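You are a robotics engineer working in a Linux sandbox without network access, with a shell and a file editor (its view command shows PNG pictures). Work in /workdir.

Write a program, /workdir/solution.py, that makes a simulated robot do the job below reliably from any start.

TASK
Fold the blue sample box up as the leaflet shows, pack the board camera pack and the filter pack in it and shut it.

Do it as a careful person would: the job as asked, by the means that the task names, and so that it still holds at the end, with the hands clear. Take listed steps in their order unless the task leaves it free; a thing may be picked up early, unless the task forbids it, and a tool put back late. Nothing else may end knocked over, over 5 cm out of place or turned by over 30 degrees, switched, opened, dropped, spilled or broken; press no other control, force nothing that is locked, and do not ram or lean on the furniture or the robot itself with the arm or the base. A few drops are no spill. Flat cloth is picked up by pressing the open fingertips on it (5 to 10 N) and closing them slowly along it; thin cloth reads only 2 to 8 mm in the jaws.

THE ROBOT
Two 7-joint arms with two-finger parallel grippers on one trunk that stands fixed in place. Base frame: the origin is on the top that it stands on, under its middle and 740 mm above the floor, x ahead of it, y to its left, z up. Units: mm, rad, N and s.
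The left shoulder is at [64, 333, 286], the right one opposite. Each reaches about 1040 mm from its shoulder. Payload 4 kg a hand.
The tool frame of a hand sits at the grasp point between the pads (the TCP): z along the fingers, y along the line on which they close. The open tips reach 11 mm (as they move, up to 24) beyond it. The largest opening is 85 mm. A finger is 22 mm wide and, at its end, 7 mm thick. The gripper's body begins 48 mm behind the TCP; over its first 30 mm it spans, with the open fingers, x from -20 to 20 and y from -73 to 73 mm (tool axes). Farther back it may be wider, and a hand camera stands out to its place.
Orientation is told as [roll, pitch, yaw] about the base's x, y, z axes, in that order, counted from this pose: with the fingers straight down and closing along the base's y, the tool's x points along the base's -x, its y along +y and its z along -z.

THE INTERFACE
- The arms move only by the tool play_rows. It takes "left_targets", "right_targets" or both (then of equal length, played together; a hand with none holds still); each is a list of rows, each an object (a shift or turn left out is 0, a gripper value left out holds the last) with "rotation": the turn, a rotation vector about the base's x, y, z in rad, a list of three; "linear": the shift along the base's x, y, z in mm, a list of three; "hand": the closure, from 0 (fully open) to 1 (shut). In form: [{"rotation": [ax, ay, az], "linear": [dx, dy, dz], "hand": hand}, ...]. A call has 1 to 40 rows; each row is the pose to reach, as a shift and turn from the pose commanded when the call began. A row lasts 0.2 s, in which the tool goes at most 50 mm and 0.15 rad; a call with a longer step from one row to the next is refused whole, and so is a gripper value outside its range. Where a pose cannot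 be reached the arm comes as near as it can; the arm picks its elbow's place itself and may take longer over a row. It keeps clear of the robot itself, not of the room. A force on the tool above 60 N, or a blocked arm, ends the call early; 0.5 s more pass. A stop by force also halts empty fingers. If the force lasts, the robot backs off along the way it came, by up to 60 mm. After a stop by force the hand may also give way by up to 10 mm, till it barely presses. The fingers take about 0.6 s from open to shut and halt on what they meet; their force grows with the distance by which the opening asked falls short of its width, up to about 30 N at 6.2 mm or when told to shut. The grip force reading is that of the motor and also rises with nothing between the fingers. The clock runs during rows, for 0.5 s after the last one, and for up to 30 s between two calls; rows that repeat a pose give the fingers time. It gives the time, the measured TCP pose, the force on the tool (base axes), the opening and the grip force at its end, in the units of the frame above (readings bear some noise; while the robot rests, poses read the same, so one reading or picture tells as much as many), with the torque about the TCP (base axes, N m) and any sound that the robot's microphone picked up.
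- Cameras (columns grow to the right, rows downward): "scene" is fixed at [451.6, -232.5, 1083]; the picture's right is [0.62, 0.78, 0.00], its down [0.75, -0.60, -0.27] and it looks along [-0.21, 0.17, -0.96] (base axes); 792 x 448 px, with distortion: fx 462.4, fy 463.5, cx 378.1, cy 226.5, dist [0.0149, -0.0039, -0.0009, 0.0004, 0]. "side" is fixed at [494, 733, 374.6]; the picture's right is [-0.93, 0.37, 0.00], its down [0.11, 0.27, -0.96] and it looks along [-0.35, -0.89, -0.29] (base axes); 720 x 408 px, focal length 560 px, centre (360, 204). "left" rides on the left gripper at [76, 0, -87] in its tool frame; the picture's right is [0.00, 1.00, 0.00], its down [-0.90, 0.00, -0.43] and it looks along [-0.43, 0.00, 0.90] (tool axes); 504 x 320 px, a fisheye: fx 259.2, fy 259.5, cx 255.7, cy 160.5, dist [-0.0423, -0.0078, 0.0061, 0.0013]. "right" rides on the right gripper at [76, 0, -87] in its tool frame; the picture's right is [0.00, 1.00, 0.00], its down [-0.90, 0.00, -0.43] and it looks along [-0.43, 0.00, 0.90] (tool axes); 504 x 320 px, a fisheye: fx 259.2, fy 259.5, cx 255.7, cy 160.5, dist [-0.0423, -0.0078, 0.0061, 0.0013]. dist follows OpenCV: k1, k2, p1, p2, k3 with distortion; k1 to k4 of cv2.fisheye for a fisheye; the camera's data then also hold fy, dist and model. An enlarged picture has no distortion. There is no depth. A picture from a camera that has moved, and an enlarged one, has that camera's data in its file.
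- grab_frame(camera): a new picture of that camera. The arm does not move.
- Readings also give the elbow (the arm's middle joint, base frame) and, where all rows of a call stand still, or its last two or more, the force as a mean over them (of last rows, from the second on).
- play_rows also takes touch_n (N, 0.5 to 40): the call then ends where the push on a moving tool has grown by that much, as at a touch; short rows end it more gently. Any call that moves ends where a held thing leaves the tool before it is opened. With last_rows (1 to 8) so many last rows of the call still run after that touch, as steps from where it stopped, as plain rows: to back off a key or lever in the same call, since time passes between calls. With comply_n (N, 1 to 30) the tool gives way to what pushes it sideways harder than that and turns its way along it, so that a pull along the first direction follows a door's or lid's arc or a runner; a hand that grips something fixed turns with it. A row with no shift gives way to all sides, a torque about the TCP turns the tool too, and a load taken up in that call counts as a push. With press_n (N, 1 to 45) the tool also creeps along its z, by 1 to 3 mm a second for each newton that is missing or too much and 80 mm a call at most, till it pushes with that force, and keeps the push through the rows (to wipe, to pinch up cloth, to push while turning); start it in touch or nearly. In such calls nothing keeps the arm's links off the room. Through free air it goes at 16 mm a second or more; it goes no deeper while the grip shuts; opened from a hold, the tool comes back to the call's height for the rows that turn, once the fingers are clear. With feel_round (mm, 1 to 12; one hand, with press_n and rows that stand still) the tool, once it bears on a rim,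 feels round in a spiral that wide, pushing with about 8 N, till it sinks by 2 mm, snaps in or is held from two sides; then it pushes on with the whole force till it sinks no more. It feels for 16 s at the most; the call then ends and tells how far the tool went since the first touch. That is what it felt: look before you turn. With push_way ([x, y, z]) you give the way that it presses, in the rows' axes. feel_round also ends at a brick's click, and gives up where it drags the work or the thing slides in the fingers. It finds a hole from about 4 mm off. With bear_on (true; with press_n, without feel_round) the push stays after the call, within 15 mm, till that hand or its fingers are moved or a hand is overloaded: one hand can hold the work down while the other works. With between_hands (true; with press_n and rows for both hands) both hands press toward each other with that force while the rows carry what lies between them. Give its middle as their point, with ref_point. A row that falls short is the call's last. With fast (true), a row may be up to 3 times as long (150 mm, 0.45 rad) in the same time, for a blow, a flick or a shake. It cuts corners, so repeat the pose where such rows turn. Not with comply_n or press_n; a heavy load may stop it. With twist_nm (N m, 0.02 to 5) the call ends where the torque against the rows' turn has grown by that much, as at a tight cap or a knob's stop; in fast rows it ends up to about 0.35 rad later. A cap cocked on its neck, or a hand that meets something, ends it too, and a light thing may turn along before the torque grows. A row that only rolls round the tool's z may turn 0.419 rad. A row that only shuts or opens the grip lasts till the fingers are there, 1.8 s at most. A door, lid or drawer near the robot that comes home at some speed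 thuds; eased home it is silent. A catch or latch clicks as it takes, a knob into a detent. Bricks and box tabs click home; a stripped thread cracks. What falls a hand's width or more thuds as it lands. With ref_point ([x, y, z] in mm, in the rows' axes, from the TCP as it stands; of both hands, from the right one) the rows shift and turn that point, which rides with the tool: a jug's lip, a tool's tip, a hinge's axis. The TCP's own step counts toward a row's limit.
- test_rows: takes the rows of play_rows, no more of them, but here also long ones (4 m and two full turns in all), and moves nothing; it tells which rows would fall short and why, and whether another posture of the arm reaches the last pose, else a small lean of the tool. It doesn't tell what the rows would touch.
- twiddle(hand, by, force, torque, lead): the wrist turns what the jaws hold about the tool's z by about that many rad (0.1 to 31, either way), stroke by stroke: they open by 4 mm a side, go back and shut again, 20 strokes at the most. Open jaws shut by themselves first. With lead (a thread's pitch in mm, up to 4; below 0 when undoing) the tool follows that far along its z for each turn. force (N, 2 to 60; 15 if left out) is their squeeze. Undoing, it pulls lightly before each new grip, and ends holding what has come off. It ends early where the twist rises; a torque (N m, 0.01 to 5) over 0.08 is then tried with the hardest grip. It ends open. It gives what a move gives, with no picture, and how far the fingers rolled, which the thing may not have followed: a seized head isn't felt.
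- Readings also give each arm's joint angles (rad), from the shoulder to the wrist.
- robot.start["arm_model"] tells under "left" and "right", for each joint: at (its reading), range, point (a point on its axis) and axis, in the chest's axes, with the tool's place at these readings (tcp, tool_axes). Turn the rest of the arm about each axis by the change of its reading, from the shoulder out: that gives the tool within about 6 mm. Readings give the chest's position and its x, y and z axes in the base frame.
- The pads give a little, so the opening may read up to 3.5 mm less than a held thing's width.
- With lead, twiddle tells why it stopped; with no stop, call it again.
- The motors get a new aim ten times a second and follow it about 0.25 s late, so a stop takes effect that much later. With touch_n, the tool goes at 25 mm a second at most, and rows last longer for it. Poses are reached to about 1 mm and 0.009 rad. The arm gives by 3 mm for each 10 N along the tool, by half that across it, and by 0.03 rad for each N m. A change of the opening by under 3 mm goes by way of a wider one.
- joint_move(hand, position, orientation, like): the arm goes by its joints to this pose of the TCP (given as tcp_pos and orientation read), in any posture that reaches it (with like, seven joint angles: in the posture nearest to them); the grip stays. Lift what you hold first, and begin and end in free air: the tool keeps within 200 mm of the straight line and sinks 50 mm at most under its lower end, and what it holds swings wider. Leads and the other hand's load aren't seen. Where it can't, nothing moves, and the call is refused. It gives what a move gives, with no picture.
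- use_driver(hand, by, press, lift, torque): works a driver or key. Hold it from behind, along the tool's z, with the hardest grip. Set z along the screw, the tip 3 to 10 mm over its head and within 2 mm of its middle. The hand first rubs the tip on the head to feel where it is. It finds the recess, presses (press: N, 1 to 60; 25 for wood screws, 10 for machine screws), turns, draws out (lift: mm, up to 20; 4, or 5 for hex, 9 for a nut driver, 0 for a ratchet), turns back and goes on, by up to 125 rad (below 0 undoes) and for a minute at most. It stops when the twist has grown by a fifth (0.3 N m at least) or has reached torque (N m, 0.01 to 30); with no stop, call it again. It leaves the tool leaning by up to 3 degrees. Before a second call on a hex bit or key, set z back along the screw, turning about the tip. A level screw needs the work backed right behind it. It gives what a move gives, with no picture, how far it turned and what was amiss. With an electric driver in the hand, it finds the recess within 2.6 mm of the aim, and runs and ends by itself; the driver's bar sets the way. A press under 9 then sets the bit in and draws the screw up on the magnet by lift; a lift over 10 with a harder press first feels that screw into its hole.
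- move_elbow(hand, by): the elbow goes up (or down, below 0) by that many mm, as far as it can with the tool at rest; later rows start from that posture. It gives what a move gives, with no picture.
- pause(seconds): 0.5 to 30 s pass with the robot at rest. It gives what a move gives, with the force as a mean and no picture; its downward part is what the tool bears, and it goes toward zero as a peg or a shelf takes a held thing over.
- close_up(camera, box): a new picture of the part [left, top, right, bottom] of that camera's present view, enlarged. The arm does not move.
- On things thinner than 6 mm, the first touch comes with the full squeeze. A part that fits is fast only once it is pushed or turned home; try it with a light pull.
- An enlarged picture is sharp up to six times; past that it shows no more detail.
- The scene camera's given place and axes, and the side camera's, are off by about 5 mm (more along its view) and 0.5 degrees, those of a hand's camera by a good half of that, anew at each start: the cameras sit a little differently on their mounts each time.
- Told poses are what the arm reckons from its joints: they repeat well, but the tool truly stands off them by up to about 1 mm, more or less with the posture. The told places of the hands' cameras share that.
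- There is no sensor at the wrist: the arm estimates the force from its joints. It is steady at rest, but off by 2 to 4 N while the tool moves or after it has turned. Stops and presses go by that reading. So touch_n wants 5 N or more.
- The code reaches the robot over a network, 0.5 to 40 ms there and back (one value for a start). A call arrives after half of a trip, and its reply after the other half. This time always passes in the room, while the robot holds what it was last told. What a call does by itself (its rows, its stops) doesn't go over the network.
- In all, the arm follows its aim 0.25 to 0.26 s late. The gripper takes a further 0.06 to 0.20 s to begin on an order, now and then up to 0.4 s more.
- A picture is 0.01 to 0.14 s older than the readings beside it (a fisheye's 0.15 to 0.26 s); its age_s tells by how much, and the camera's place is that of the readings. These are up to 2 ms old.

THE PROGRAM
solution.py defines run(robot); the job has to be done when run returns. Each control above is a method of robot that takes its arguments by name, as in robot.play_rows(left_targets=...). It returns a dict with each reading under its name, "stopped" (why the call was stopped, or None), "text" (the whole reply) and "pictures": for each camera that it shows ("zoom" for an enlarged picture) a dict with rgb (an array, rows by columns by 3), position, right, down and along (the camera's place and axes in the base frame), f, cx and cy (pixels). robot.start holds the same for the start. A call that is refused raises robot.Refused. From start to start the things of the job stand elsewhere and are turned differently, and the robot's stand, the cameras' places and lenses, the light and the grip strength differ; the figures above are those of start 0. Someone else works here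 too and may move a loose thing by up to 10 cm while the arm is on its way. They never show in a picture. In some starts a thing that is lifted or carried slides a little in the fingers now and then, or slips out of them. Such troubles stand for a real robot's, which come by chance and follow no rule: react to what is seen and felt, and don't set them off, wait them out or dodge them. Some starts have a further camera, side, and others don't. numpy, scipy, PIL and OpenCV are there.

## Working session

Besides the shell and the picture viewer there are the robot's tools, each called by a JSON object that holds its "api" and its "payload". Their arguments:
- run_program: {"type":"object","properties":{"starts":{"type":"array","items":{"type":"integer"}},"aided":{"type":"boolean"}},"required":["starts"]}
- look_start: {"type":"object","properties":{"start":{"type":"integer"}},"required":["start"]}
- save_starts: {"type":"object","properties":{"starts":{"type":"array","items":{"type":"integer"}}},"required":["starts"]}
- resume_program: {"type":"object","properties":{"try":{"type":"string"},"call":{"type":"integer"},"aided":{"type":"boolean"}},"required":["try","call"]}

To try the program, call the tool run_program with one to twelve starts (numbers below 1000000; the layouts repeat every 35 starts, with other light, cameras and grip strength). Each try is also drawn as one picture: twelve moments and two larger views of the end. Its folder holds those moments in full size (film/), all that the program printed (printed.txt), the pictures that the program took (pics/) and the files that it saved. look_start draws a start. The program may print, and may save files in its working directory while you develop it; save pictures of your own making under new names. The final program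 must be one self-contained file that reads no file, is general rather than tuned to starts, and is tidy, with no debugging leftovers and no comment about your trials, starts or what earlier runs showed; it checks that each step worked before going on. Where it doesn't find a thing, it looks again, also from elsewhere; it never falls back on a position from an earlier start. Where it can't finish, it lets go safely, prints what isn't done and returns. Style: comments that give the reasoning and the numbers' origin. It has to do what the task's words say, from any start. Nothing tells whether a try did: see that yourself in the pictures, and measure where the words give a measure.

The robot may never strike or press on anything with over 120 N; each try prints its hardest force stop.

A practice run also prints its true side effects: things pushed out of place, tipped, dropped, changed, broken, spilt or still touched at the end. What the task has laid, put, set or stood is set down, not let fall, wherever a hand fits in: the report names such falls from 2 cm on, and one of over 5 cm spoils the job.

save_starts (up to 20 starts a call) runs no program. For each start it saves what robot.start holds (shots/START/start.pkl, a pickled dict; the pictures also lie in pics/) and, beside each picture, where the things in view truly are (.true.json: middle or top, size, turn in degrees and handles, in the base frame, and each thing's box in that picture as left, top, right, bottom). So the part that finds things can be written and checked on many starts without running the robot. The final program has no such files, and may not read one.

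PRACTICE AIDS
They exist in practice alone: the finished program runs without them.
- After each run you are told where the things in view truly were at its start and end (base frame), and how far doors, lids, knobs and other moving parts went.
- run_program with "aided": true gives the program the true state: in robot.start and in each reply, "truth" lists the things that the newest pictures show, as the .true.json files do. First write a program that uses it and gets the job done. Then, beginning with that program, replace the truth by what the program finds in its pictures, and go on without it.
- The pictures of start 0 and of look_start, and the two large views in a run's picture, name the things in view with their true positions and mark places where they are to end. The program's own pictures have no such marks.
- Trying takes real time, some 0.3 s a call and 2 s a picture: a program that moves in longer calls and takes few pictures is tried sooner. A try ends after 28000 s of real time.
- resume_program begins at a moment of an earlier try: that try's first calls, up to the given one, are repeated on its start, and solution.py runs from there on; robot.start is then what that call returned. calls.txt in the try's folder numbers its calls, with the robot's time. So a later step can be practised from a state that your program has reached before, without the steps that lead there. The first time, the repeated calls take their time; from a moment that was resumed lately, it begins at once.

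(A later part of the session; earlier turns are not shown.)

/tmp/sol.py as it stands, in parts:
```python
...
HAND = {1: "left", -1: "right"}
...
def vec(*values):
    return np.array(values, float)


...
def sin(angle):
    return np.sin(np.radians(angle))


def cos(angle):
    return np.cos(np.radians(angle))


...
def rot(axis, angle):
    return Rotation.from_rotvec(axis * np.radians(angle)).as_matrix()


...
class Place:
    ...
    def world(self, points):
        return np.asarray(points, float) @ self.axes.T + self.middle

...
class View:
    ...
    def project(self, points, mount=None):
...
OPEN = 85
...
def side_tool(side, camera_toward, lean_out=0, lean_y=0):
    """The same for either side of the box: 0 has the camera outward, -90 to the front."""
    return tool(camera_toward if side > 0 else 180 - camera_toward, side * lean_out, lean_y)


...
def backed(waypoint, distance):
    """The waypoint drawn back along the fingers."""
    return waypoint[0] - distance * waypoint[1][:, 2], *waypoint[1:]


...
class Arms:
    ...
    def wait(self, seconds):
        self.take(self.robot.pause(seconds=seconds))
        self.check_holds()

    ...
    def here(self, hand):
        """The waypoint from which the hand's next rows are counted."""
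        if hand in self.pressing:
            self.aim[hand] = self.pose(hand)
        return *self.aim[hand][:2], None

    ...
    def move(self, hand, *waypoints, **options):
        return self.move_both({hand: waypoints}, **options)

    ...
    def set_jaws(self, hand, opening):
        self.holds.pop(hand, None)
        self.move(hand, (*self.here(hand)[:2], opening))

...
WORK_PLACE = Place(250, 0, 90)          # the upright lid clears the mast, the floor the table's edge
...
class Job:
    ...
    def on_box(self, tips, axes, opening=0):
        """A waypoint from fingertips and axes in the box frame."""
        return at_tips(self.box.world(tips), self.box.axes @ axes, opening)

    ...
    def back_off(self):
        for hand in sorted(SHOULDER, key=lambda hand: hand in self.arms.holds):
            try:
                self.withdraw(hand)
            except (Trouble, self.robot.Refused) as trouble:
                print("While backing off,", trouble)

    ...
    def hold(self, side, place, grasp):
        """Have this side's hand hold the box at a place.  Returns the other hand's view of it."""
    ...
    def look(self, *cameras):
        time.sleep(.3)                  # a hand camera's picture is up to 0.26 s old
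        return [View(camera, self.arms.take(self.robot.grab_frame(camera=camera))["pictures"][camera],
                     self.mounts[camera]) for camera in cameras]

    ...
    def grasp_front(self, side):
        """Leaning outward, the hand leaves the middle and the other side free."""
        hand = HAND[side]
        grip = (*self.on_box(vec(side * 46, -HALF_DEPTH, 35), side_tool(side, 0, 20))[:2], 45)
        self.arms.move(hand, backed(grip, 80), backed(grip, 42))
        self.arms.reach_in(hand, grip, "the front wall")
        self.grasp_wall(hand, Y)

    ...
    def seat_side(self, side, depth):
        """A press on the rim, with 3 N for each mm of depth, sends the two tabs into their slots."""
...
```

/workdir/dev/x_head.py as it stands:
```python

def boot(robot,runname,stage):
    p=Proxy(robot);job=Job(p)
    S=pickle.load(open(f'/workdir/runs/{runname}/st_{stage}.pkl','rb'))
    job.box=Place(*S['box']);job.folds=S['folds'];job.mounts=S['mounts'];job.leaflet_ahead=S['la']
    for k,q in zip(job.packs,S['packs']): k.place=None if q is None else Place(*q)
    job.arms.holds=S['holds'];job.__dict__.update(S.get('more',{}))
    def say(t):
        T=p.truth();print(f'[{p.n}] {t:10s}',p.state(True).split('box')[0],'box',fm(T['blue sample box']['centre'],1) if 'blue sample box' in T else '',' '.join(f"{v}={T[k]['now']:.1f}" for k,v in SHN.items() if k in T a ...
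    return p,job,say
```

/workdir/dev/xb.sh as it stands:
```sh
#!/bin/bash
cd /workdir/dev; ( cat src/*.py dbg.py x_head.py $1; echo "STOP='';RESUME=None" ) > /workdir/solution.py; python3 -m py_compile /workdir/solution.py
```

{"api": "resume_program", "payload": {"try": "042_start0", "call": 179, "aided": true}}

```text
start 0: the program ran to its end; ended at 423 s after 15 calls; force stops 0; side effects: sample box front is still touched; picture: runs/043_start0/film.png
truly, at the start (base frame, mm): blue sample box middle [169.0, -107.0, 2.0], turned 96.0 degrees; board camera pack middle [215.0, -410.0, 10.0], turned -5.0 degrees; blue sample box inside top [165.0, -108.0, 3.0], turned 96.0 degrees; filter pack middle [93.0, 232.0, 9.0], turned -19.0 degrees; blue sample box front wall middle [253.0, -99.0, 2.0], turned to 0.0 degrees (shut 90.0, open 0.0); blue sample box right front ear middle [240.0, 9.0, 2.0], turned to -0.0 degrees (shut 90.0, open 0.0); blue sample box left front ear middle [262.0, -207.0, 2.0], turned to -0.0 degrees (shut 90.0, open 0.0); blue sample box right outer wall middle [157.0, 11.0, 2.0], turned to -0.0 degrees (shut 90.0, open 0.0); blue sample box left outer wall middle [181.0, -226.0, 2.0], turned to -0.0 degrees (shut 90.0, open 0.0); blue sample box right wall top middle [153.0, 45.0, 2.0], turned to 0.0 degrees (shut 90.0, open 0.0); blue sample box left wall top middle [184.0, -260.0, 2.0], turned to 0.0 degrees (shut 90.0, open 0.0); blue sample box right inner wall middle [150.0, 78.0, 2.0], turned to 0.0 degrees (shut 90.0, open 0.0); blue sample box left inner wall middle [188.0, -293.0, 2.0], turned to 0.0 degrees (shut 90.0, open 0.0); blue sample box back wall middle [85.0, -116.0, 2.0], turned to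 -0.0 degrees (shut 90.0, open 0.0); blue sample box right back ear middle [75.0, -8.0, 2.0], turned to 0.0 degrees (shut 90.0, open 0.0); blue sample box left back ear middle [97.0, -224.0, 2.0], turned to 0.0 degrees (shut 90.0, open 0.0)
truly, at the end (base frame, mm): blue sample box middle [250.0, 2.0, 2.0], turned 90.0 degrees; board camera pack middle [215.0, -410.0, 10.0], turned -5.0 degrees; blue sample box inside top [246.0, 2.0, 3.0], turned 90.0 degrees; filter pack middle [243.0, 373.0, 9.0], turned 0.0 degrees; blue sample box right wall top middle [251.0, 87.0, 63.0], turned to 77.8 degrees (shut 90.0, open 0.0); blue sample box right inner wall middle [251.0, 83.0, 34.0], turned to 101.4 degrees (shut 90.0, open 0.0); blue sample box right outer wall middle [251.0, 90.0, 32.0], turned to 89.6 degrees (shut 90.0, open 0.0); blue sample box right front ear middle [281.0, 87.0, 31.0], turned to 89.5 degrees (shut 90.0, open 0.0); blue sample box right back ear middle [217.0, 87.0, 33.0], turned to 89.4 degrees (shut 90.0, open 0.0); blue sample box left front ear middle [280.0, -85.0, 31.0], turned to 86.7 degrees (shut 90.0, open 0.0); blue sample box front wall middle [304.0, 1.0, 32.0], turned to 90.3 degrees (shut 90.0, open 0.0); blue sample box left back ear middle [215.0, -86.0, 33.0], turned to 82.2 degrees (shut 90.0, open 0.0); blue sample box left outer wall middle [249.0, -117.0, 2.0], turned to 0.4 degrees (shut 90.0, open 0.0); blue sample box right lid wing middle [184.0, 102.0, 115.0], turned to 1.3 degrees (shut 90.0, open 0.0); blue sample box back wall middle [192.0, 2.0, 32.0], turned to 82.8 degrees (shut 90.0, open 0.0); blue sample box left wall top middle [249.0, -151.0, 2.0], turned to -0.2 degrees (shut 90.0, open 0.0)
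truly, parts that move: blue sample box front wall turns from 90 (shut) to 0 (open) degrees: 0 at the start, -8.3 to 147.4 on the way, 90.3 at the end; blue sample box right front ear turns from 90 (shut) to 0 (open) degrees: -0 at the start, -25.4 to 149.1 on the way, 89.5 at the end; blue sample box left front ear turns from 90 (shut) to 0 (open) degrees: -0 at the start, -25.4 to 148.3 on the way, 86.7 at the end; blue sample box right outer wall turns from 90 (shut) to 0 (open) degrees: -0 at the start, -0.3 to 90.4 on the way, 89.6 at the end; blue sample box left outer wall turns from 90 (shut) to 0 (open) degrees: -0 at the start, -0.4 to 0.6 on the way, 0.4 at the end; blue sample box right wall top turns from 90 (shut) to 0 (open) degrees: 0 at the start, -0.1 to 78.7 on the way, 77.8 at the end; blue sample box left wall top turns from 90 (shut) to 0 (open) degrees: 0 at the start, -0.2 to 0 on the way, -0.2 at the end; blue sample box right inner wall turns from 90 (shut) to 0 (open) degrees: 0 at the start, -0.1 to 110.8 on the way, 101.4 at the end
```

```bash
cd /workdir/dev; grep -v '^ *$' ../runs/043_start0/printed.txt | cut -c1-220
```

```text
[0] start      t=396 L(360 419 245) F(-2 -0 -0) o84 R(303 -55 58) F(-0 1 0) o3  box (250.0 2.0 2.0) B=82.8 rfe=86.5 rbe=81.4 ro=21.6 lo=0.5 lt=-0.2 li=0.1
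[2] up         t=402 L(258 123 136) F(1 -0 4) o50 R(303 -55 58) F(-0 0 0) o3  box (250.0 2.0 2.0) B=81.5 rfe=89.2 rbe=88.6 ro=85.8 rt=7.7 ri=6.9 lo=0.5 lt=-0.2
[3] level      t=404 L(259 72 86) F(-3 0 3) o50 R(304 -55 58) F(-1 1 3) o3  box (251.0 2.0 2.0) B=81.7 rfe=89.9 rbe=89.9 ro=90.4 rt=70.8 ri=24.2 lo=0.5
[4] narrow     t=407 L(260 85 54) F(-1 -5 2) o16 R(304 -54 58) F(0 3 0) o3  box (250.0 3.0 2.0) B=82.5 rfe=89.4 rbe=89.3 ro=89.1 rt=76.8 ri=93.3 lo=0.5 lt=-0.2
[5] pinch      t=410 L(260 87 54) F(0 -4 3) o10 R(303 -55 58) F(-0 3 0) o3  box (250.0 2.0 2.0) B=82.5 rfe=89.5 rbe=89.5 ro=90.0 rt=69.2 ri=110.8 lo=0.4 lt=-0.2
[6] down28     t=410 L(260 87 53) F(-0 -3 7) o10 R(304 -55 58) F(0 2 0) o3  box (251.0 2.0 2.0) B=82.5 rfe=89.5 rbe=89.5 ro=90.0 rt=69.4 ri=110.7 lo=0.4 lt=-0.2
[7] down26     t=411 L(260 87 53) F(0 -3 12) o10 R(303 -55 58) F(1 2 1) o3  box (251.0 2.0 2.0) B=82.5 rfe=89.5 rbe=89.5 ro=90.0 rt=69.4 ri=110.6 lo=0.4 lt=-0.2
[8] down24     t=412 L(260 87 53) F(-0 -3 18) o10 R(303 -55 58) F(-1 2 1) o3  box (251.0 2.0 2.0) B=82.5 rfe=89.5 rbe=89.5 ro=90.0 rt=69.6 ri=110.4 lo=0.4 lt=-0.2
[9] down22     t=412 L(260 87 52) F(-1 -2 21) o10 R(303 -55 58) F(-0 2 1) o3  box (251.0 2.0 2.0) B=82.5 rfe=89.5 rbe=89.5 ro=89.9 rt=73.9 ri=106.3 lo=0.4 lt=-0.2
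[10] hard       t=418 L(260 86 52) F(-1 -2 20) o10 R(304 -55 58) F(-1 2 -0) o3  box (251.0 2.0 2.0) B=82.6 rfe=89.5 rbe=89.5 ro=89.8 rt=77.2 ri=103.1 lo=0.4 lt=-0.2
[11] down20     t=419 L(260 87 51) F(-1 -2 22) o10 R(304 -55 58) F(-0 2 0) o3  box (251.0 2.0 2.0) B=82.7 rfe=89.5 rbe=89.5 ro=89.7 rt=77.8 ri=102.5 lo=0.4 lt=-0.2
[12] down18     t=420 L(260 87 51) F(-2 -2 27) o10 R(304 -55 58) F(-0 2 0) o3  box (251.0 2.0 2.0) B=82.7 rfe=89.5 rbe=89.5 ro=89.7 rt=77.9 ri=102.4 lo=0.4 lt=-0.2
[13] down16     t=421 L(260 87 51) F(-2 -1 32) o10 R(304 -55 58) F(0 2 0) o3  box (251.0 2.0 2.0) B=82.7 rfe=89.5 rbe=89.5 ro=89.7 rt=78.0 ri=102.3 lo=0.4 lt=-0.2
[14] down14     t=421 L(260 87 51) F(-3 -0 37) o10 R(304 -55 58) F(0 2 -0) o3  box (251.0 2.0 2.0) B=82.7 rfe=89.5 rbe=89.5 ro=89.7 rt=78.7 ri=101.6 lo=0.4 lt=-0.2
[15] open       t=423 L(260 87 51) F(1 -1 2) o24 R(303 -56 58) F(-0 1 0) o3  box (250.0 2.0 2.0) B=82.8 rfe=89.5 rbe=89.4 ro=89.6 rt=77.8 ri=101.4 lo=0.4 lt=-0.2
```

```bash
cd /workdir/dev
cat > x2.py <<'E'
def run(robot):
    p,self,say=boot(robot,'042_start0','fold_side1');say('start')
    side=1;arms, hand, axes = self.arms, HAND[side], side_tool(side, -90, 0, -14)
    def inner_finger(x, z, opening=50, told=None):
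        tips = vec(side * (x + 7 + opening / 2), -4, z)
        return *self.on_box(tips, axes, opening)[:2], told or opening
    arms.move(hand, inner_finger(235, 130), inner_finger(235, 10))
    arms.move(hand, *[inner_finger(89.5 + 131 * cos(angle), max(8, 131 * sin(angle) - 15)) for angle in range(10, 91, 10)], speed=120);say('up')
    arms.move(hand, *[inner_finger(88 - radius * sin(angle) + 1.5 * cos(angle), 63 + radius * cos(angle) + 1.5 * sin(angle))
                      for angle, radius in zip(range(10, 91, 10), np.linspace(52.7, 50, 9))], speed=60);say('level')
    arms.move(hand, inner_finger(36, 55), inner_finger(36, 32),*[inner_finger(84 - opening, 30, opening) for opening in range(45, 14, -5)], speed=40);say('narrow')
    arms.move(hand, *[inner_finger(72.5, 30, 11)] * 3, *[inner_finger(72.5, 30, 11, 8)] * 3);say('pinch')
    arms.set_jaws(hand, 24);say('open')
    self.back_off();arms.wait(5);self.folds.update({('outer',side):40,('rim',side):38,('inner',side):57})
    self.hold(-side, WORK_PLACE, lambda: self.grasp_front(-1));say('held')
    def outer_finger(x,z,lean,opening):
        ax=side_tool(side,-90,lean,-14)
        tips=vec(side*x,-4,z)+rot(Y,side*lean)@vec(-side*opening/2,0,0)
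        return self.on_box(tips,ax,opening)
    arms.move(hand,outer_finger(165,130,25,OPEN),outer_finger(165,25,25,OPEN));say('astride')
    for a in (30,45,60,75,90):
        arms.move(hand,outer_finger(91+52*cos(a)+3*cos(a),max(25,50*sin(a)),25,OPEN),speed=80);say(f'raise{a}')
    arms.move(hand,*[outer_finger(91,50,25,o) for o in (75,65,55)],speed=80);say('narrow')
    arms.move(hand,inner_finger(36, 55),speed=60);say('level')
    arms.move(hand, inner_finger(36, 32),*[inner_finger(84 - opening, 30, opening) for opening in range(45, 14, -5)], speed=40);say('narrow')
    arms.move(hand, *[inner_finger(72.5, 30, 11)] * 3, *[inner_finger(72.5, 30, 11, 7)] * 3);say('pinch')
    arms.move(hand, *[inner_finger(72.5, 18, 11, 7)]*3,speed=15);say('down')
    arms.set_jaws(hand, 24);say('open')
    self.seat_side(side,5);say('seat')
    print(' '*3000)
E
./xb.sh x2.py
```

```text
(no output)
```

{"api": "resume_program", "payload": {"try": "042_start0", "call": 179, "aided": true}}

```text
start 0: the program ran to its end; ended at 471 s after 46 calls; force stops 0; side effects: sample box front is still touched; picture: runs/044_start0/film.png
truly, at the start (base frame, mm): blue sample box middle [169.0, -107.0, 2.0], turned 96.0 degrees; board camera pack middle [215.0, -410.0, 10.0], turned -5.0 degrees; blue sample box inside top [165.0, -108.0, 3.0], turned 96.0 degrees; filter pack middle [93.0, 232.0, 9.0], turned -19.0 degrees; blue sample box front wall middle [253.0, -99.0, 2.0], turned to 0.0 degrees (shut 90.0, open 0.0); blue sample box right front ear middle [240.0, 9.0, 2.0], turned to -0.0 degrees (shut 90.0, open 0.0); blue sample box left front ear middle [262.0, -207.0, 2.0], turned to -0.0 degrees (shut 90.0, open 0.0); blue sample box right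 outer wall middle [157.0, 11.0, 2.0], turned to -0.0 degrees (shut 90.0, open 0.0); blue sample box left outer wall middle [181.0, -226.0, 2.0], turned to -0.0 degrees (shut 90.0, open 0.0); blue sample box right wall top middle [153.0, 45.0, 2.0], turned to 0.0 degrees (shut 90.0, open 0.0); blue sample box left wall top middle [184.0, -260.0, 2.0], turned to 0.0 degrees (shut 90.0, open 0.0); blue sample box right inner wall middle [150.0, 78.0, 2.0], turned to 0.0 degrees (shut 90.0, open 0.0); blue sample box left inner wall middle [188.0, -293.0, 2.0], turned to 0.0 degrees (shut 90.0, open 0.0); blue sample box back wall middle [85.0, -116.0, 2.0], turned to -0.0 degrees (shut 90.0, open 0.0); blue sample box right back ear middle [75.0, -8.0, 2.0], turned to 0.0 degrees (shut 90.0, open 0.0); blue sample box left back ear middle [97.0, -224.0, 2.0], turned to 0.0 degrees (shut 90.0, open 0.0)
truly, at the end (base frame, mm): blue sample box middle [250.0, 2.0, 2.0], turned 90.0 degrees; board camera pack middle [215.0, -410.0, 10.0], turned -5.0 degrees; blue sample box inside top [246.0, 2.0, 3.0], turned 90.0 degrees; filter pack middle [243.0, 373.0, 9.0], turned 0.0 degrees; blue sample box left front ear middle [280.0, -85.0, 31.0], turned to 86.6 degrees (shut 90.0, open 0.0); blue sample box right inner wall middle [250.0, 102.0, 68.0], turned to 66.2 degrees (shut 90.0, open 0.0); blue sample box front wall middle [304.0, 1.0, 32.0], turned to 89.9 degrees (shut 90.0, open 0.0); blue sample box right lid wing middle [188.0, 101.0, 116.0], turned to 1.3 degrees (shut 90.0, open 0.0); blue sample box right wall top middle [250.0, 129.0, 53.0], turned to 39.2 degrees (shut 90.0, open 0.0); blue sample box right front ear middle [280.0, 88.0, 31.0], turned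 to 87.1 degrees (shut 90.0, open 0.0); blue sample box right back ear middle [217.0, 90.0, 33.0], turned to 82.6 degrees (shut 90.0, open 0.0); blue sample box right outer wall middle [250.0, 110.0, 26.0], turned to 49.8 degrees (shut 90.0, open 0.0); blue sample box left back ear middle [217.0, -87.0, 32.0], turned to 82.1 degrees (shut 90.0, open 0.0); blue sample box left outer wall middle [249.0, -117.0, 2.0], turned to 0.9 degrees (shut 90.0, open 0.0); blue sample box lid middle [187.0, 1.0, 115.0], turned to 0.4 degrees (shut 90.0, open 0.0); blue sample box left wall top middle [249.0, -151.0, 2.0], turned to 0.1 degrees (shut 90.0, open 0.0)
truly, parts that move: blue sample box front wall turns from 90 (shut) to 0 (open) degrees: 0 at the start, 0 to 90.3 on the way, 89.9 at the end; blue sample box right front ear turns from 90 (shut) to 0 (open) degrees: -0 at the start, -0 to 89.9 on the way, 87.1 at the end; blue sample box left front ear turns from 90 (shut) to 0 (open) degrees: -0 at the start, -0 to 86.7 on the way, 86.6 at the end; blue sample box right outer wall turns from 90 (shut) to 0 (open) degrees: -0 at the start, -0 to 90.4 on the way, 49.8 at the end; blue sample box left outer wall turns from 90 (shut) to 0 (open) degrees: -0 at the start, -0 to 1.1 on the way, 0.9 at the end; blue sample box right wall top turns from 90 (shut) to 0 (open) degrees: 0 at the start, 0 to 70.8 on the way, 39.2 at the end; blue sample box left wall top turns from 90 (shut) to 0 (open) degrees: 0 at the start, -0.2 to 0.1 on the way, 0.1 at the end; blue sample box right inner wall turns from 90 (shut) to 0 (open) degrees: 0 at the start, 0 to 116 on the way, 66.2 at the end
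```

```bash
cd /workdir/dev; grep -v '^ *$' ../runs/044_start0/printed.txt | cut -c1-220
```

```text
[0] start      t=396 L(360 419 245) F(-2 -0 -0) o84 R(303 -55 58) F(-0 1 0) o3  box (250.0 2.0 2.0) B=82.8 rfe=86.5 rbe=81.4 ro=21.6 lo=0.5 lt=-0.2 li=0.1
[2] up         t=402 L(258 123 136) F(1 -0 4) o50 R(303 -55 58) F(-0 0 0) o3  box (250.0 2.0 2.0) B=81.5 rfe=89.2 rbe=88.6 ro=85.8 rt=7.7 ri=6.9 lo=0.5 lt=-0.2
[3] level      t=404 L(259 72 85) F(-3 -0 4) o50 R(304 -56 58) F(-1 2 2) o3  box (251.0 2.0 2.0) B=81.7 rfe=89.9 rbe=89.9 ro=90.4 rt=70.8 ri=24.8 lo=0.5
   [4] >> stopped in row 12 (left hand): the held thing left the tool; the commanded pose is now the measured one
[5] narrow     t=409 L(259 84 53) F(0 -2 1) o15 R(303 -55 58) F(-1 2 2) o3  box (250.0 2.0 2.0) B=82.4 rfe=89.5 rbe=89.4 ro=89.4 rt=68.2 ri=103.1 lo=0.4 lt=-0.2
[6] pinch      t=411 L(259 86 53) F(-0 -3 0) o10 R(303 -55 58) F(-0 0 2) o3  box (250.0 1.0 2.0) B=82.4 rfe=89.6 rbe=89.6 ro=90.0 rt=69.1 ri=110.9 lo=0.4 lt=-0.2
[7] open       t=413 L(259 86 53) F(1 -4 1) o25 R(303 -55 58) F(-1 2 2) o3  box (250.0 2.0 2.0) B=82.4 rfe=89.4 rbe=89.3 ro=89.0 rt=65.5 ri=100.2 lo=0.4 lt=-0.2
  [7] at [] t=413 L(259 86 53) F(1 -4 1) o25 R(303 -55 58) F(-1 2 2) o3 box(250 2 2)90,0 F=90 B=82 rfe=89 lfe=87 rbe=89 lbe=82 ro=89 rt=66 ri=100 rw=1
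  [21] locate True (250.2 -0.1 89.4) err(0.2 -2.1 -0.6) f48
  [26] locate False (250.0 0.0 90.0) err(0.0 -2.0 0.0) f1
  [30] locate True (250.2 3.6 89.9) err(0.2 1.6 -0.1) f23
[30] held       t=449 L(320 152 245) F(-1 -0 1) o85 R(304 -54 58) F(-0 -1 -1) o3  box (250.0 2.0 2.0) B=81.4 rfe=87.1 rbe=81.9 ri=60.5 lo=0.4 lt=-0.2 li=0.1
[31] astride    t=451 L(258 136 57) F(2 -1 13) o86 R(304 -54 58) F(-2 0 0) o3  box (250.0 2.0 2.0) B=81.5 rfe=87.0 rbe=80.6 ro=44.7 rt=46.8 ri=72.3 lo=0.3 lt=-0.2
[32] raise30    t=452 L(257 111 54) F(0 1 6) o86 R(304 -54 58) F(-1 -1 -0) o3  box (250.0 2.0 2.0) B=88.2 rfe=87.7 rbe=134.6 ro=66.5 rt=46.1 ri=71.3 lo=0.3 lt=-0.2
[33] raise45    t=454 L(257 101 63) F(-1 -1 1) o85 R(304 -53 58) F(-1 -0 -1) o3  box (250.0 2.0 2.0) B=88.2 rfe=87.1 rbe=85.0 ro=50.6 rt=39.2 ri=60.6 lo=0.3 lt=-0.2
[34] raise60    t=454 L(257 89 71) F(-2 0 2) o85 R(304 -54 58) F(-0 -1 0) o3  box (250.0 2.0 2.0) B=87.6 rfe=87.1 rbe=85.1 ro=54.9 rt=39.2 ri=60.5 lo=0.3
[35] raise75    t=455 L(256 76 76) F(0 0 1) o85 R(304 -54 58) F(-1 -1 0) o3  box (250.0 2.0 2.0) B=86.8 rfe=87.8 rbe=86.6 ro=68.4 rt=39.0 ri=60.4 lo=0.3
[36] raise90    t=456 L(256 62 78) F(0 2 0) o85 R(304 -54 58) F(-1 -1 -1) o3  box (250.0 2.0 2.0) B=86.6 rfe=89.1 rbe=88.8 ro=85.0 rt=39.0 ri=60.4 lo=0.3
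[37] narrow     t=457 L(259 79 79) F(1 -1 0) o55 R(304 -54 58) F(-1 -1 -2) o3  box (250.0 2.0 2.0) B=86.5 rfe=89.1 rbe=88.7 ro=84.3 rt=39.0 ri=60.4 lo=0.3
[38] level      t=458 L(259 72 76) F(-0 -0 3) o50 R(304 -54 58) F(-0 1 -2) o3  box (250.0 1.0 2.0) B=86.2 rfe=89.0 rbe=88.6 ro=83.6 rt=45.2 ri=70.2 lo=0.3
[39] narrow     t=461 L(260 87 53) F(1 -3 -0) o16 R(304 -53 58) F(-1 2 -1) o3  box (250.0 3.0 2.0) B=85.8 rfe=89.5 rbe=89.5 ro=89.8 rt=62.0 ri=112.3 lo=0.3 lt=-0.2
[40] pinch      t=463 L(260 88 53) F(1 -5 -1) o9 R(304 -52 58) F(-1 4 -1) o3  box (250.0 4.0 2.0) B=85.8 rfe=89.7 rbe=89.8 ro=90.2 rt=63.8 ri=116.0 lo=0.3 lt=-0.2
[41] down       t=465 L(261 88 45) F(-1 -4 10) o9 R(304 -53 58) F(-1 4 -0) o3  box (250.0 3.0 2.0) B=85.7 rfe=89.5 rbe=89.5 ro=90.0 rt=69.1 ri=110.9 lo=0.3 lt=-0.2
[42] open       t=467 L(260 87 45) F(-1 -2 2) o24 R(304 -54 57) F(-1 2 -1) o3  box (250.0 2.0 2.0) B=85.7 rfe=89.4 rbe=89.4 ro=89.4 rt=65.4 ri=105.0 lo=0.3 lt=-0.2
[46] seat       t=471 L(256 87 115) F(-2 -1 2) o0 R(304 -54 58) F(-0 -0 3) o3  box (250.0 2.0 2.0) rfe=87.1 rbe=82.6 ro=49.8 rt=39.2 ri=66.2 lo=0.9 lt=0.1
```

```bash
cd /workdir/dev; cat > x3.py <<'E'
def run(robot):
    p,self,say=boot(robot,'042_start0','fold_side1');say('start')
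    side=1;arms, hand, axes = self.arms, HAND[side], side_tool(side, -90, 0, -14)
    def inner_finger(x, z, opening=50, told=None):
        tips = vec(side * (x + 7 + opening / 2), -4, z)
        return *self.on_box(tips, axes, opening)[:2], opening if told is None else told
    arms.move(hand, inner_finger(235, 130), inner_finger(235, 10))
    arms.move(hand, *[inner_finger(89.5 + 131 * cos(angle), max(8, 131 * sin(angle) - 15)) for angle in range(10, 91, 10)], speed=120);say('up')
    arms.move(hand, *[inner_finger(88 - radius * sin(angle) + 1.5 * cos(angle), 63 + radius * cos(angle) + 1.5 * sin(angle))
                      for angle, radius in zip(range(10, 91, 10), np.linspace(52.7, 50, 9))], speed=60);say('level')
    arms.move(hand, inner_finger(36, 55), inner_finger(36, 32),*[inner_finger(84 - opening, 30, opening) for opening in range(45, 14, -5)], speed=40);say('narrow')
    arms.move(hand, *[inner_finger(72.5, 30, 11)] * 3, *[inner_finger(72.5, 30, 11, 8)] * 3);say('pinch')
    arms.set_jaws(hand, 24);say('open')
    arms.move(hand,inner_finger(72,130,24));arms.wait(20);say('left')
    def outer_finger(x,z,lean,opening):
        ax=side_tool(side,-90,lean,-14)
        tips=vec(side*x,-4,z)+rot(Y,side*lean)@vec(-side*opening/2,0,0)
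        return self.on_box(tips,ax,opening)
    arms.move(hand,outer_finger(144,110,15,OPEN),outer_finger(144,110,15,OPEN),outer_finger(144,28,15,OPEN));say('astride')
    for a in (45,60,75,90):
        arms.move(hand,outer_finger(91+60*cos(a),52*sin(a),15+(a-45)/4.5,OPEN),speed=80);say(f'raise{a}')
    arms.move(hand,*[outer_finger(90,52,25,o) for o in (75,65,55)],speed=80);say('narrow')
    arms.move(hand,inner_finger(36, 55),speed=60);say('level')
    arms.move(hand, inner_finger(36, 32),*[inner_finger(84 - opening, 30, opening) for opening in range(45, 14, -5)], speed=40);say('narrow')
    arms.move(hand, *[inner_finger(72.5, 30, 11,0)] * 3);say('pinch');print(p.last['left_finger_force'],p.last['left_opening'])
    for z in (26,22,20,18,16,14):
        arms.move(hand, inner_finger(72.5, z, 11, 0),speed=15);say(f'down{z}')
    arms.set_jaws(hand, 24);say('open')
    self.seat_side(side,5);say('seat')
    print(' '*3000)
E
./xb.sh x3.py
```

```text
(no output)
```

{"api": "resume_program", "payload": {"try": "042_start0", "call": 179, "aided": true}}

```text
start 0: the program ran to its end; ended at 457 s after 29 calls; force stops 0; side effects: sample box front is still touched; picture: runs/045_start0/film.png
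truly, at the start (base frame, mm): blue sample box middle [169.0, -107.0, 2.0], turned 96.0 degrees; board camera pack middle [215.0, -410.0, 10.0], turned -5.0 degrees; blue sample box inside top [165.0, -108.0, 3.0], turned 96.0 degrees; filter pack middle [93.0, 232.0, 9.0], turned -19.0 degrees; blue sample box front wall middle [253.0, -99.0, 2.0], turned to 0.0 degrees (shut 90.0, open 0.0); blue sample box right front ear middle [240.0, 9.0, 2.0], turned to -0.0 degrees (shut 90.0, open 0.0); blue sample box left front ear middle [262.0, -207.0, 2.0], turned to -0.0 degrees (shut 90.0, open 0.0); blue sample box right outer wall middle [157.0, 11.0, 2.0], turned to -0.0 degrees (shut 90.0, open 0.0); blue sample box left outer wall middle [181.0, -226.0, 2.0], turned to -0.0 degrees (shut 90.0, open 0.0); blue sample box right wall top middle [153.0, 45.0, 2.0], turned to 0.0 degrees (shut 90.0, open 0.0); blue sample box left wall top middle [184.0, -260.0, 2.0], turned to 0.0 degrees (shut 90.0, open 0.0); blue sample box right inner wall middle [150.0, 78.0, 2.0], turned to 0.0 degrees (shut 90.0, open 0.0); blue sample box left inner wall middle [188.0, -293.0, 2.0], turned to 0.0 degrees (shut 90.0, open 0.0); blue sample box back wall middle [85.0, -116.0, 2.0], turned to -0.0 degrees (shut 90.0, open 0.0); blue sample box right back ear middle [75.0, -8.0, 2.0], turned to 0.0 degrees (shut 90.0, open 0.0); blue sample box left back ear middle [97.0, -224.0, 2.0], turned to 0.0 degrees (shut 90.0, open 0.0)
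truly, at the end (base frame, mm): blue sample box middle [250.0, 2.0, 2.0], turned 90.0 degrees; board camera pack middle [215.0, -410.0, 10.0], turned -5.0 degrees; blue sample box inside top [246.0, 2.0, 3.0], turned 90.0 degrees; filter pack middle [243.0, 373.0, 9.0], turned 0.0 degrees; blue sample box left front ear middle [279.0, -85.0, 31.0], turned to 86.6 degrees (shut 90.0, open 0.0); blue sample box right inner wall middle [251.0, 112.0, 65.0], turned to 66.8 degrees (shut 90.0, open 0.0); blue sample box front wall middle [304.0, 1.0, 32.0], turned to 90.2 degrees (shut 90.0, open 0.0); blue sample box right lid wing middle [181.0, 101.0, 115.0], turned to 1.3 degrees (shut 90.0, open 0.0); blue sample box right wall top middle [251.0, 137.0, 45.0], turned to 39.3 degrees (shut 90.0, open 0.0); blue sample box right front ear middle [281.0, 88.0, 31.0], turned to 87.1 degrees (shut 90.0, open 0.0); blue sample box right back ear middle [216.0, 90.0, 34.0], turned to 82.0 degrees (shut 90.0, open 0.0); blue sample box right outer wall middle [251.0, 113.0, 22.0], turned to 40.6 degrees (shut 90.0, open 0.0); blue sample box left back ear middle [214.0, -86.0, 34.0], turned to 82.1 degrees (shut 90.0, open 0.0); blue sample box left outer wall middle [249.0, -117.0, 2.0], turned to 0.7 degrees (shut 90.0, open 0.0); blue sample box lid middle [180.0, 2.0, 114.0], turned to 0.4 degrees (shut 90.0, open 0.0); blue sample box left wall top middle [249.0, -151.0, 2.0], turned to -0.1 degrees (shut 90.0, open 0.0)
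truly, parts that move: blue sample box front wall turns from 90 (shut) to 0 (open) degrees: 0 at the start, 0 to 90.4 on the way, 90.2 at the end; blue sample box right front ear turns from 90 (shut) to 0 (open) degrees: -0 at the start, -0 to 90 on the way, 87.1 at the end; blue sample box left front ear turns from 90 (shut) to 0 (open) degrees: -0 at the start, -0 to 86.7 on the way, 86.6 at the end; blue sample box right outer wall turns from 90 (shut) to 0 (open) degrees: -0 at the start, -0 to 90.4 on the way, 40.6 at the end; blue sample box left outer wall turns from 90 (shut) to 0 (open) degrees: -0 at the start, -0 to 0.7 on the way, 0.7 at the end; blue sample box right wall top turns from 90 (shut) to 0 (open) degrees: 0 at the start, 0 to 70.4 on the way, 39.3 at the end; blue sample box left wall top turns from 90 (shut) to 0 (open) degrees: 0 at the start, -0.2 to 0 on the way, -0.1 at the end; blue sample box right inner wall turns from 90 (shut) to 0 (open) degrees: 0 at the start, 0 to 115.1 on the way, 66.8 at the end
```

```bash
cd /workdir/dev; grep -v '^ *$' ../runs/045_start0/printed.txt | cut -c1-180
```

```text
[0] start      t=396 L(360 419 245) F(-2 -0 -0) o84 R(303 -55 58) F(-0 1 0) o3  box (250.0 2.0 2.0) B=82.8 rfe=86.5 rbe=81.4 ro=21.6 lo=0.5 lt=-0.2 li=0.1
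[2] up         t=402 L(258 123 136) F(1 -0 3) o50 R(303 -55 58) F(-0 -0 -0) o3  box (250.0 2.0 2.0) B=81.4 rfe=89.2 rbe=88.5 ro=85.5 rt=7.7 ri=6.9 lo=0.5 lt=-0.2
[3] level      t=404 L(259 72 86) F(-3 0 3) o50 R(304 -56 58) F(-0 0 3) o3  box (250.0 1.0 2.0) B=81.6 rfe=90.0 rbe=89.9 ro=90.4 rt=70.4 ri=24.6 lo=0.4
   [4] >> stopped in row 12 (left hand): the held thing left the tool; the commanded pose is now the measured one
[5] narrow     t=409 L(259 85 54) F(1 -4 2) o15 R(303 -55 58) F(-0 3 2) o3  box (250.0 2.0 2.0) B=82.3 rfe=89.5 rbe=89.4 ro=89.3 rt=68.2 ri=102.9 lo=0.4 lt=-0.2
[6] pinch      t=410 L(259 86 53) F(1 -2 1) o10 R(303 -55 58) F(-1 -1 2) o3  box (250.0 2.0 2.0) B=82.3 rfe=89.6 rbe=89.6 ro=90.0 rt=68.8 ri=111.2 lo=0.4 lt=-0.2
[7] open       t=412 L(259 86 53) F(1 -3 2) o25 R(303 -55 57) F(-0 2 2) o3  box (250.0 2.0 2.0) B=82.3 rfe=89.4 rbe=89.3 ro=89.0 rt=65.5 ri=99.8 lo=0.4 lt=-0.2
[9] left       t=434 L(258 92 153) F(0 0 1) o24 R(303 -55 58) F(-1 2 2) o3  box (250.0 2.0 2.0) B=82.2 rfe=87.1 rbe=81.9 rt=39.3 ri=60.9 lo=0.7 lt=-0.1
[10] astride    t=436 L(255 106 48) F(-2 -1 3) o85 R(303 -55 58) F(-0 1 2) o3  box (250.0 2.0 2.0) B=82.2 rfe=87.1 rbe=81.9 ro=50.7 rt=39.3 ri=60.9 lo=0.7 lt=-0.1
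[11] raise45    t=437 L(255 96 58) F(-1 -1 3) o85 R(303 -55 58) F(0 1 2) o3  box (250.0 2.0 2.0) B=82.2 rfe=87.1 rbe=81.9 ro=50.7 rt=39.3 ri=60.9 lo=0.7 lt=-0.1
[12] raise60    t=438 L(256 85 69) F(-1 -1 3) o85 R(303 -55 58) F(0 0 2) o3  box (250.0 2.0 2.0) B=82.2 rfe=87.1 rbe=82.0 ro=57.1 rt=39.2 ri=60.9 lo=0.7
[13] raise75    t=438 L(256 72 76) F(-1 1 2) o85 R(303 -55 58) F(0 -0 1) o3  box (250.0 2.0 2.0) B=81.5 rfe=88.2 rbe=85.3 ro=71.4 rt=39.1 ri=60.8 lo=0.7
[14] raise90    t=439 L(256 58 80) F(-2 -1 2) o85 R(303 -56 58) F(-0 -1 1) o3  box (250.0 2.0 2.0) B=81.4 rfe=89.4 rbe=89.3 ro=89.0 rt=39.1 ri=60.8 lo=0.7
[15] narrow     t=440 L(258 74 81) F(-0 -2 3) o55 R(303 -55 58) F(1 -0 3) o3  box (250.0 2.0 2.0) B=81.4 rfe=89.5 rbe=89.5 ro=90.0 rt=39.1 ri=60.8 lo=0.7
[16] level      t=442 L(258 68 75) F(-1 -0 3) o50 R(303 -55 58) F(-1 2 3) o3  box (250.0 2.0 2.0) B=81.4 rfe=89.3 rbe=89.0 ro=87.8 rt=44.3 ri=68.8 lo=0.7
[17] narrow     t=445 L(258 85 53) F(-2 -2 1) o14 R(303 -55 58) F(-1 -0 1) o3  box (250.0 2.0 2.0) B=81.4 rfe=89.5 rbe=89.5 ro=89.8 rt=63.4 ri=109.5 lo=0.7 lt=-0.1
[18] pinch      t=446 L(258 86 53) F(-1 -2 1) o9 R(303 -55 58) F(-0 0 1) o3  box (250.0 2.0 2.0) B=81.4 rfe=89.7 rbe=89.7 ro=90.2 rt=64.7 ri=115.1 lo=0.7 lt=-0.1
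15.7 9.3
[19] down26     t=447 L(258 86 52) F(-3 -1 9) o9 R(304 -56 57) F(0 -0 1) o3  box (250.0 1.0 2.0) B=81.5 rfe=89.7 rbe=89.7 ro=90.2 rt=64.9 ri=114.9 lo=0.7 lt=-0.1
[20] down22     t=448 L(258 86 52) F(-4 1 19) o9 R(304 -56 57) F(1 -1 2) o3  box (250.0 1.0 2.0) B=81.5 rfe=89.7 rbe=89.8 ro=90.2 rt=65.1 ri=114.8 lo=0.7 lt=-0.1
[21] down20     t=448 L(258 86 52) F(-4 2 22) o9 R(303 -56 57) F(0 -1 1) o3  box (250.0 1.0 2.0) B=81.5 rfe=89.8 rbe=89.8 ro=90.3 rt=65.8 ri=114.1 lo=0.7 lt=-0.1
[22] down18     t=450 L(259 86 50) F(-4 1 24) o9 R(304 -56 57) F(0 -2 1) o3  box (250.0 1.0 2.0) B=81.6 rfe=89.7 rbe=89.8 ro=90.2 rt=66.5 ri=113.4 lo=0.7 lt=-0.1
[23] down16     t=450 L(259 86 50) F(-5 2 30) o9 R(304 -56 57) F(0 -2 1) o3  box (250.0 1.0 2.0) B=81.6 rfe=89.7 rbe=89.7 ro=90.2 rt=66.6 ri=113.3 lo=0.7 lt=-0.1
[24] down14     t=451 L(259 86 50) F(-6 2 33) o9 R(304 -56 57) F(0 -1 1) o3  box (250.0 1.0 2.0) B=81.6 rfe=89.7 rbe=89.7 ro=90.2 rt=66.8 ri=113.1 lo=0.7 lt=-0.1
[25] open       t=453 L(259 86 50) F(-1 -3 1) o24 R(303 -54 58) F(-0 2 0) o3  box (250.0 3.0 2.0) B=81.6 rfe=89.4 rbe=89.3 ro=89.2 rt=63.1 ri=103.3 lo=0.7 lt=-0.1
[29] seat       t=457 L(254 84 114) F(0 0 1) o0 R(303 -55 58) F(-1 0 2) o3  box (250.0 2.0 2.0) rfe=87.1 rbe=82.0 ro=40.6 rt=39.3 ri=66.8 lo=0.7 lt=-0.1
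```

```bash
cd /workdir/dev; python3 - <<'E'
s=open('x3.py').read()
i=s.index("    for z in (26,22")
s=s[:i]+'''    arms.move(hand,inner_finger(80,30,24),inner_finger(88,30,24),speed=40);say('shove')
    for z in (27,24,21,18):
        arms.move(hand, inner_finger(88, z, 24),speed=15);say(f'down{z}')
    arms.move(hand, inner_finger(75, 21, 24),speed=25);say('eased')
    def corner(x,y,z,toward,lx,ly,w):
        ax=side_tool(side,toward,lx,ly);j=ax[:,1]*np.sign(ax[:,1]@vec(side*cos(toward+90),sin(toward+90),0))
        return self.on_box(vec(side*x,y,z)-11*ax[:,0]+j*w/2,ax,w)
    for st in [(82,-15,30,-90,0,-14,24),(82,-16,36,-80,-14,-16,45),(82,-18,41,-65,-24,-18,70),(82,-20,42,-35,-22,-26,70),(82,-20,42,-10,-12,-28,70)]:
        arms.move(hand,corner(*st),speed=60);say('turn')
    for z in (39,36,33,30,27):
        arms.move(hand,corner(82,-20,z,-10,-12,-28,70),speed=15);say(f'press{z}')
    arms.move(hand,corner(78,-20,45,-10,-12,-28,70));arms.move(hand,backed(arms.here(hand),60));say('off')
    print(' '*3000)
'''
open('x4.py','w').write(s)
E
./xb.sh x4.py
```

```text
(no output)
```

{"api": "resume_program", "payload": {"try": "042_start0", "call": 179, "aided": true}}

```text
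start 0: the program ran to its end; ended at 459 s after 35 calls; force stops 0; side effects: sample box front is still touched; picture: runs/046_start0/film.png
truly, at the start (base frame, mm): blue sample box middle [169.0, -107.0, 2.0], turned 96.0 degrees; board camera pack middle [215.0, -410.0, 10.0], turned -5.0 degrees; blue sample box inside top [165.0, -108.0, 3.0], turned 96.0 degrees; filter pack middle [93.0, 232.0, 9.0], turned -19.0 degrees; blue sample box front wall middle [253.0, -99.0, 2.0], turned to 0.0 degrees (shut 90.0, open 0.0); blue sample box right front ear middle [240.0, 9.0, 2.0], turned to -0.0 degrees (shut 90.0, open 0.0); blue sample box left front ear middle [262.0, -207.0, 2.0], turned to -0.0 degrees (shut 90.0, open 0.0); blue sample box right outer wall middle [157.0, 11.0, 2.0], turned to -0.0 degrees (shut 90.0, open 0.0); blue sample box left outer wall middle [181.0, -226.0, 2.0], turned to -0.0 degrees (shut 90.0, open 0.0); blue sample box right wall top middle [153.0, 45.0, 2.0], turned to 0.0 degrees (shut 90.0, open 0.0); blue sample box left wall top middle [184.0, -260.0, 2.0], turned to 0.0 degrees (shut 90.0, open 0.0); blue sample box right inner wall middle [150.0, 78.0, 2.0], turned to 0.0 degrees (shut 90.0, open 0.0); blue sample box left inner wall middle [188.0, -293.0, 2.0], turned to 0.0 degrees (shut 90.0, open 0.0); blue sample box back wall middle [85.0, -116.0, 2.0], turned to -0.0 degrees (shut 90.0, open 0.0); blue sample box right back ear middle [75.0, -8.0, 2.0], turned to 0.0 degrees (shut 90.0, open 0.0); blue sample box left back ear middle [97.0, -224.0, 2.0], turned to 0.0 degrees (shut 90.0, open 0.0)
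truly, at the end (base frame, mm): blue sample box middle [250.0, 2.0, 2.0], turned 90.0 degrees; board camera pack middle [215.0, -410.0, 10.0], turned -5.0 degrees; blue sample box inside top [246.0, 2.0, 3.0], turned 90.0 degrees; filter pack middle [243.0, 373.0, 9.0], turned 0.0 degrees; blue sample box left front ear middle [280.0, -85.0, 31.0], turned to 86.6 degrees (shut 90.0, open 0.0); blue sample box front wall middle [304.0, 1.0, 32.0], turned to 90.2 degrees (shut 90.0, open 0.0); blue sample box right inner wall middle [251.0, 99.0, 67.0], turned to 69.2 degrees (shut 90.0, open 0.0); blue sample box left back ear middle [215.0, -86.0, 34.0], turned to 82.1 degrees (shut 90.0, open 0.0); blue sample box left outer wall middle [249.0, -117.0, 2.0], turned to 0.7 degrees (shut 90.0, open 0.0); blue sample box right lid wing middle [182.0, 101.0, 115.0], turned to 1.3 degrees (shut 90.0, open 0.0); blue sample box right front ear middle [281.0, 87.0, 31.0], turned to 87.1 degrees (shut 90.0, open 0.0); blue sample box right wall top middle [251.0, 127.0, 53.0], turned to 39.6 degrees (shut 90.0, open 0.0); blue sample box lid middle [181.0, 2.0, 114.0], turned to 0.5 degrees (shut 90.0, open 0.0); blue sample box right back ear middle [216.0, 90.0, 34.0], turned to 81.9 degrees (shut 90.0, open 0.0); blue sample box right outer wall middle [251.0, 109.0, 26.0], turned to 51.7 degrees (shut 90.0, open 0.0); blue sample box left wall top middle [249.0, -151.0, 2.0], turned to 0.0 degrees (shut 90.0, open 0.0)
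truly, parts that move: blue sample box front wall turns from 90 (shut) to 0 (open) degrees: 0 at the start, 0 to 90.3 on the way, 90.2 at the end; blue sample box right front ear turns from 90 (shut) to 0 (open) degrees: -0 at the start, -0 to 89.9 on the way, 87.1 at the end; blue sample box left front ear turns from 90 (shut) to 0 (open) degrees: -0 at the start, -0 to 86.7 on the way, 86.6 at the end; blue sample box right outer wall turns from 90 (shut) to 0 (open) degrees: -0 at the start, -0 to 90.4 on the way, 51.7 at the end; blue sample box left outer wall turns from 90 (shut) to 0 (open) degrees: -0 at the start, -0 to 0.9 on the way, 0.7 at the end; blue sample box right wall top turns from 90 (shut) to 0 (open) degrees: 0 at the start, 0 to 76.8 on the way, 39.6 at the end; blue sample box left wall top turns from 90 (shut) to 0 (open) degrees: 0 at the start, -0.2 to 0 on the way, 0 at the end; blue sample box right inner wall turns from 90 (shut) to 0 (open) degrees: 0 at the start, 0 to 117.7 on the way, 69.2 at the end
```

```bash
cd /workdir/dev; grep -v '^ *$' ../runs/046_start0/printed.txt | cut -c1-180 | tail -24
```

```text
[12] raise75    t=436 L(257 73 76) F(-1 0 2) o85 R(303 -56 58) F(-0 -1 2) o3  box (250.0 2.0 2.0) B=81.6 rfe=88.1 rbe=84.9 ro=69.7 rt=40.3 ri=58.9 lo=0.9
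[13] raise90    t=437 L(257 59 80) F(-2 -1 2) o85 R(303 -56 58) F(0 0 3) o3  box (250.0 1.0 2.0) B=81.5 rfe=89.2 rbe=88.7 ro=86.5 rt=40.2 ri=58.8 lo=0.9
[14] narrow     t=438 L(259 76 81) F(-1 -1 4) o55 R(304 -56 58) F(0 -0 2) o3  box (250.0 1.0 2.0) B=81.5 rfe=89.3 rbe=89.0 ro=87.6 rt=40.2 ri=58.8 lo=0.8
[15] level      t=439 L(259 70 76) F(-2 -2 3) o50 R(303 -56 58) F(0 1 2) o3  box (250.0 2.0 2.0) B=81.5 rfe=89.2 rbe=88.6 ro=85.8 rt=46.1 ri=67.9 lo=0.8
[16] narrow     t=442 L(260 85 54) F(-1 -2 2) o14 R(304 -55 58) F(-1 2 2) o3  box (250.0 2.0 2.0) B=81.5 rfe=89.5 rbe=89.4 ro=89.6 rt=65.1 ri=108.5 lo=0.8 lt=0.0
[17] pinch      t=443 L(260 86 53) F(-0 -3 2) o9 R(303 -55 58) F(-1 3 3) o3  box (250.0 2.0 2.0) B=81.6 rfe=89.6 rbe=89.7 ro=90.1 rt=66.3 ri=113.6 lo=0.8 lt=0.0
28.7 9.3
[18] shove      t=444 L(261 103 54) F(-1 -17 1) o26 R(303 -49 58) F(-2 14 0) o3  box (250.0 10.0 3.0) B=81.6 rfe=89.6 rbe=89.6 ro=90.0 rt=66.6 ri=113.3 lo=0.8 lt=0.0
[19] down27     t=445 L(261 102 52) F(-1 -18 3) o26 R(303 -49 58) F(-1 14 -0) o3  box (250.0 9.0 2.0) B=81.6 rfe=89.6 rbe=89.6 ro=90.1 rt=66.6 ri=113.3 lo=0.8 lt=0.0
[20] down24     t=445 L(262 103 52) F(-2 -16 9) o26 R(303 -49 57) F(-0 14 -1) o3  box (250.0 9.0 2.0) B=81.7 rfe=89.5 rbe=89.6 ro=90.0 rt=67.4 ri=112.5 lo=0.8 lt=0.0
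[21] down21     t=446 L(262 102 49) F(-2 -15 11) o26 R(303 -49 57) F(-1 15 -2) o3  box (250.0 9.0 2.0) B=81.7 rfe=89.5 rbe=89.5 ro=90.0 rt=68.9 ri=111.1 lo=0.8 lt=0.0
[22] down18     t=447 L(262 102 46) F(-3 -16 11) o26 R(303 -49 57) F(-0 14 -2) o3  box (250.0 9.0 2.0) B=81.8 rfe=89.5 rbe=89.5 ro=89.9 rt=69.8 ri=110.2 lo=0.8 lt=0.0
[23] eased      t=448 L(260 95 44) F(0 -3 2) o24 R(303 -54 58) F(-1 4 0) o3  box (250.0 3.0 2.0) B=82.0 rfe=89.5 rbe=89.5 ro=90.0 rt=70.1 ri=109.9 lo=0.8 lt=0.0
[24] turn       t=448 L(260 96 55) F(-1 -3 -2) o24 R(304 -54 59) F(-2 4 2) o3  box (251.0 4.0 3.0) B=82.0 rfe=89.6 rbe=89.6 ro=90.0 rt=67.1 ri=112.3 lo=0.7 lt=0.0
[25] turn       t=450 L(258 97 65) F(-2 -4 1) o46 R(304 -55 58) F(-1 2 0) o3  box (251.0 3.0 2.0) B=82.0 rfe=89.7 rbe=89.7 ro=90.2 rt=63.1 ri=115.5 lo=0.7 lt=0.0
[26] turn       t=451 L(250 99 73) F(-1 -5 -2) o70 R(304 -54 58) F(-1 4 2) o3  box (251.0 4.0 3.0) B=82.0 rfe=89.6 rbe=89.6 ro=90.0 rt=60.4 ri=115.5 lo=0.7 lt=0.0
[27] turn       t=452 L(245 86 73) F(-2 -3 -1) o70 R(304 -55 58) F(-0 3 0) o3  box (251.0 3.0 2.0) B=82.0 rfe=89.7 rbe=89.7 ro=90.2 rt=61.3 ri=116.7 lo=0.7
[28] turn       t=453 L(245 75 72) F(-1 -3 -1) o70 R(304 -55 58) F(-1 3 1) o3  box (252.0 4.0 3.0) B=82.0 rfe=89.8 rbe=89.9 ro=90.3 rt=62.0 ri=117.7 lo=0.7
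[29] press39    t=454 L(245 75 70) F(-1 -3 2) o70 R(304 -55 58) F(1 4 2) o3  box (251.0 3.0 2.0) B=82.0 rfe=89.8 rbe=89.9 ro=90.3 rt=62.3 ri=117.4 lo=0.7
[30] press36    t=455 L(245 74 68) F(-1 -3 5) o70 R(304 -55 58) F(1 4 2) o3  box (251.0 3.0 2.0) B=82.0 rfe=89.7 rbe=89.8 ro=90.2 rt=63.5 ri=115.9 lo=0.7
[31] press33    t=455 L(245 74 67) F(-2 -2 11) o70 R(304 -55 58) F(1 5 3) o3  box (251.0 3.0 2.0) B=82.0 rfe=89.7 rbe=89.7 ro=90.2 rt=63.6 ri=115.6 lo=0.7
[32] press30    t=456 L(245 74 66) F(-2 -1 17) o70 R(304 -55 58) F(1 5 2) o3  box (251.0 3.0 2.0) B=82.0 rfe=89.7 rbe=89.7 ro=90.2 rt=63.7 ri=115.3 lo=0.7
[33] press27    t=457 L(246 74 65) F(-4 -0 22) o69 R(304 -55 58) F(1 4 2) o3  box (251.0 3.0 2.0) B=82.0 rfe=89.7 rbe=89.7 ro=90.2 rt=63.8 ri=114.9 lo=0.7
[35] off        t=459 L(272 60 127) F(1 -0 1) o70 R(303 -56 57) F(-0 1 2) o3  box (250.0 2.0 2.0) rfe=87.1 rbe=81.9 ro=51.7 rt=39.6 ri=69.2 lo=0.7 lt=0.0
```

```bash
cd /workdir/dev; python3 - <<'E'
s=open('x4.py').read()
i=s.index("    arms.move(hand,inner_finger(80,30,24)");j=s.index("    def corner")
s=s[:i]+s[j:]
s=s.replace("    arms.move(hand,corner(78,","""    v=self.look('scene','left','right');c=v[0].project(self.box.world(vec(75,0,70)));robot.close_up(camera='scene',box=[int(c[0]-70),int(c[1]-40),int(c[0]+70),int(c[1]+40)])
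    if 'side' in robot.start.get('pictures',{'side':1}): robot.grab_frame(camera='side');robot.close_up(camera='side',box=[250,130,470,260])
    arms.move(hand,corner(78,""").replace("(39,36,33,30,27)","(36,33,30)")
open('x5.py','w').write(s)
E
./xb.sh x5.py
```

```text
(no output)
```

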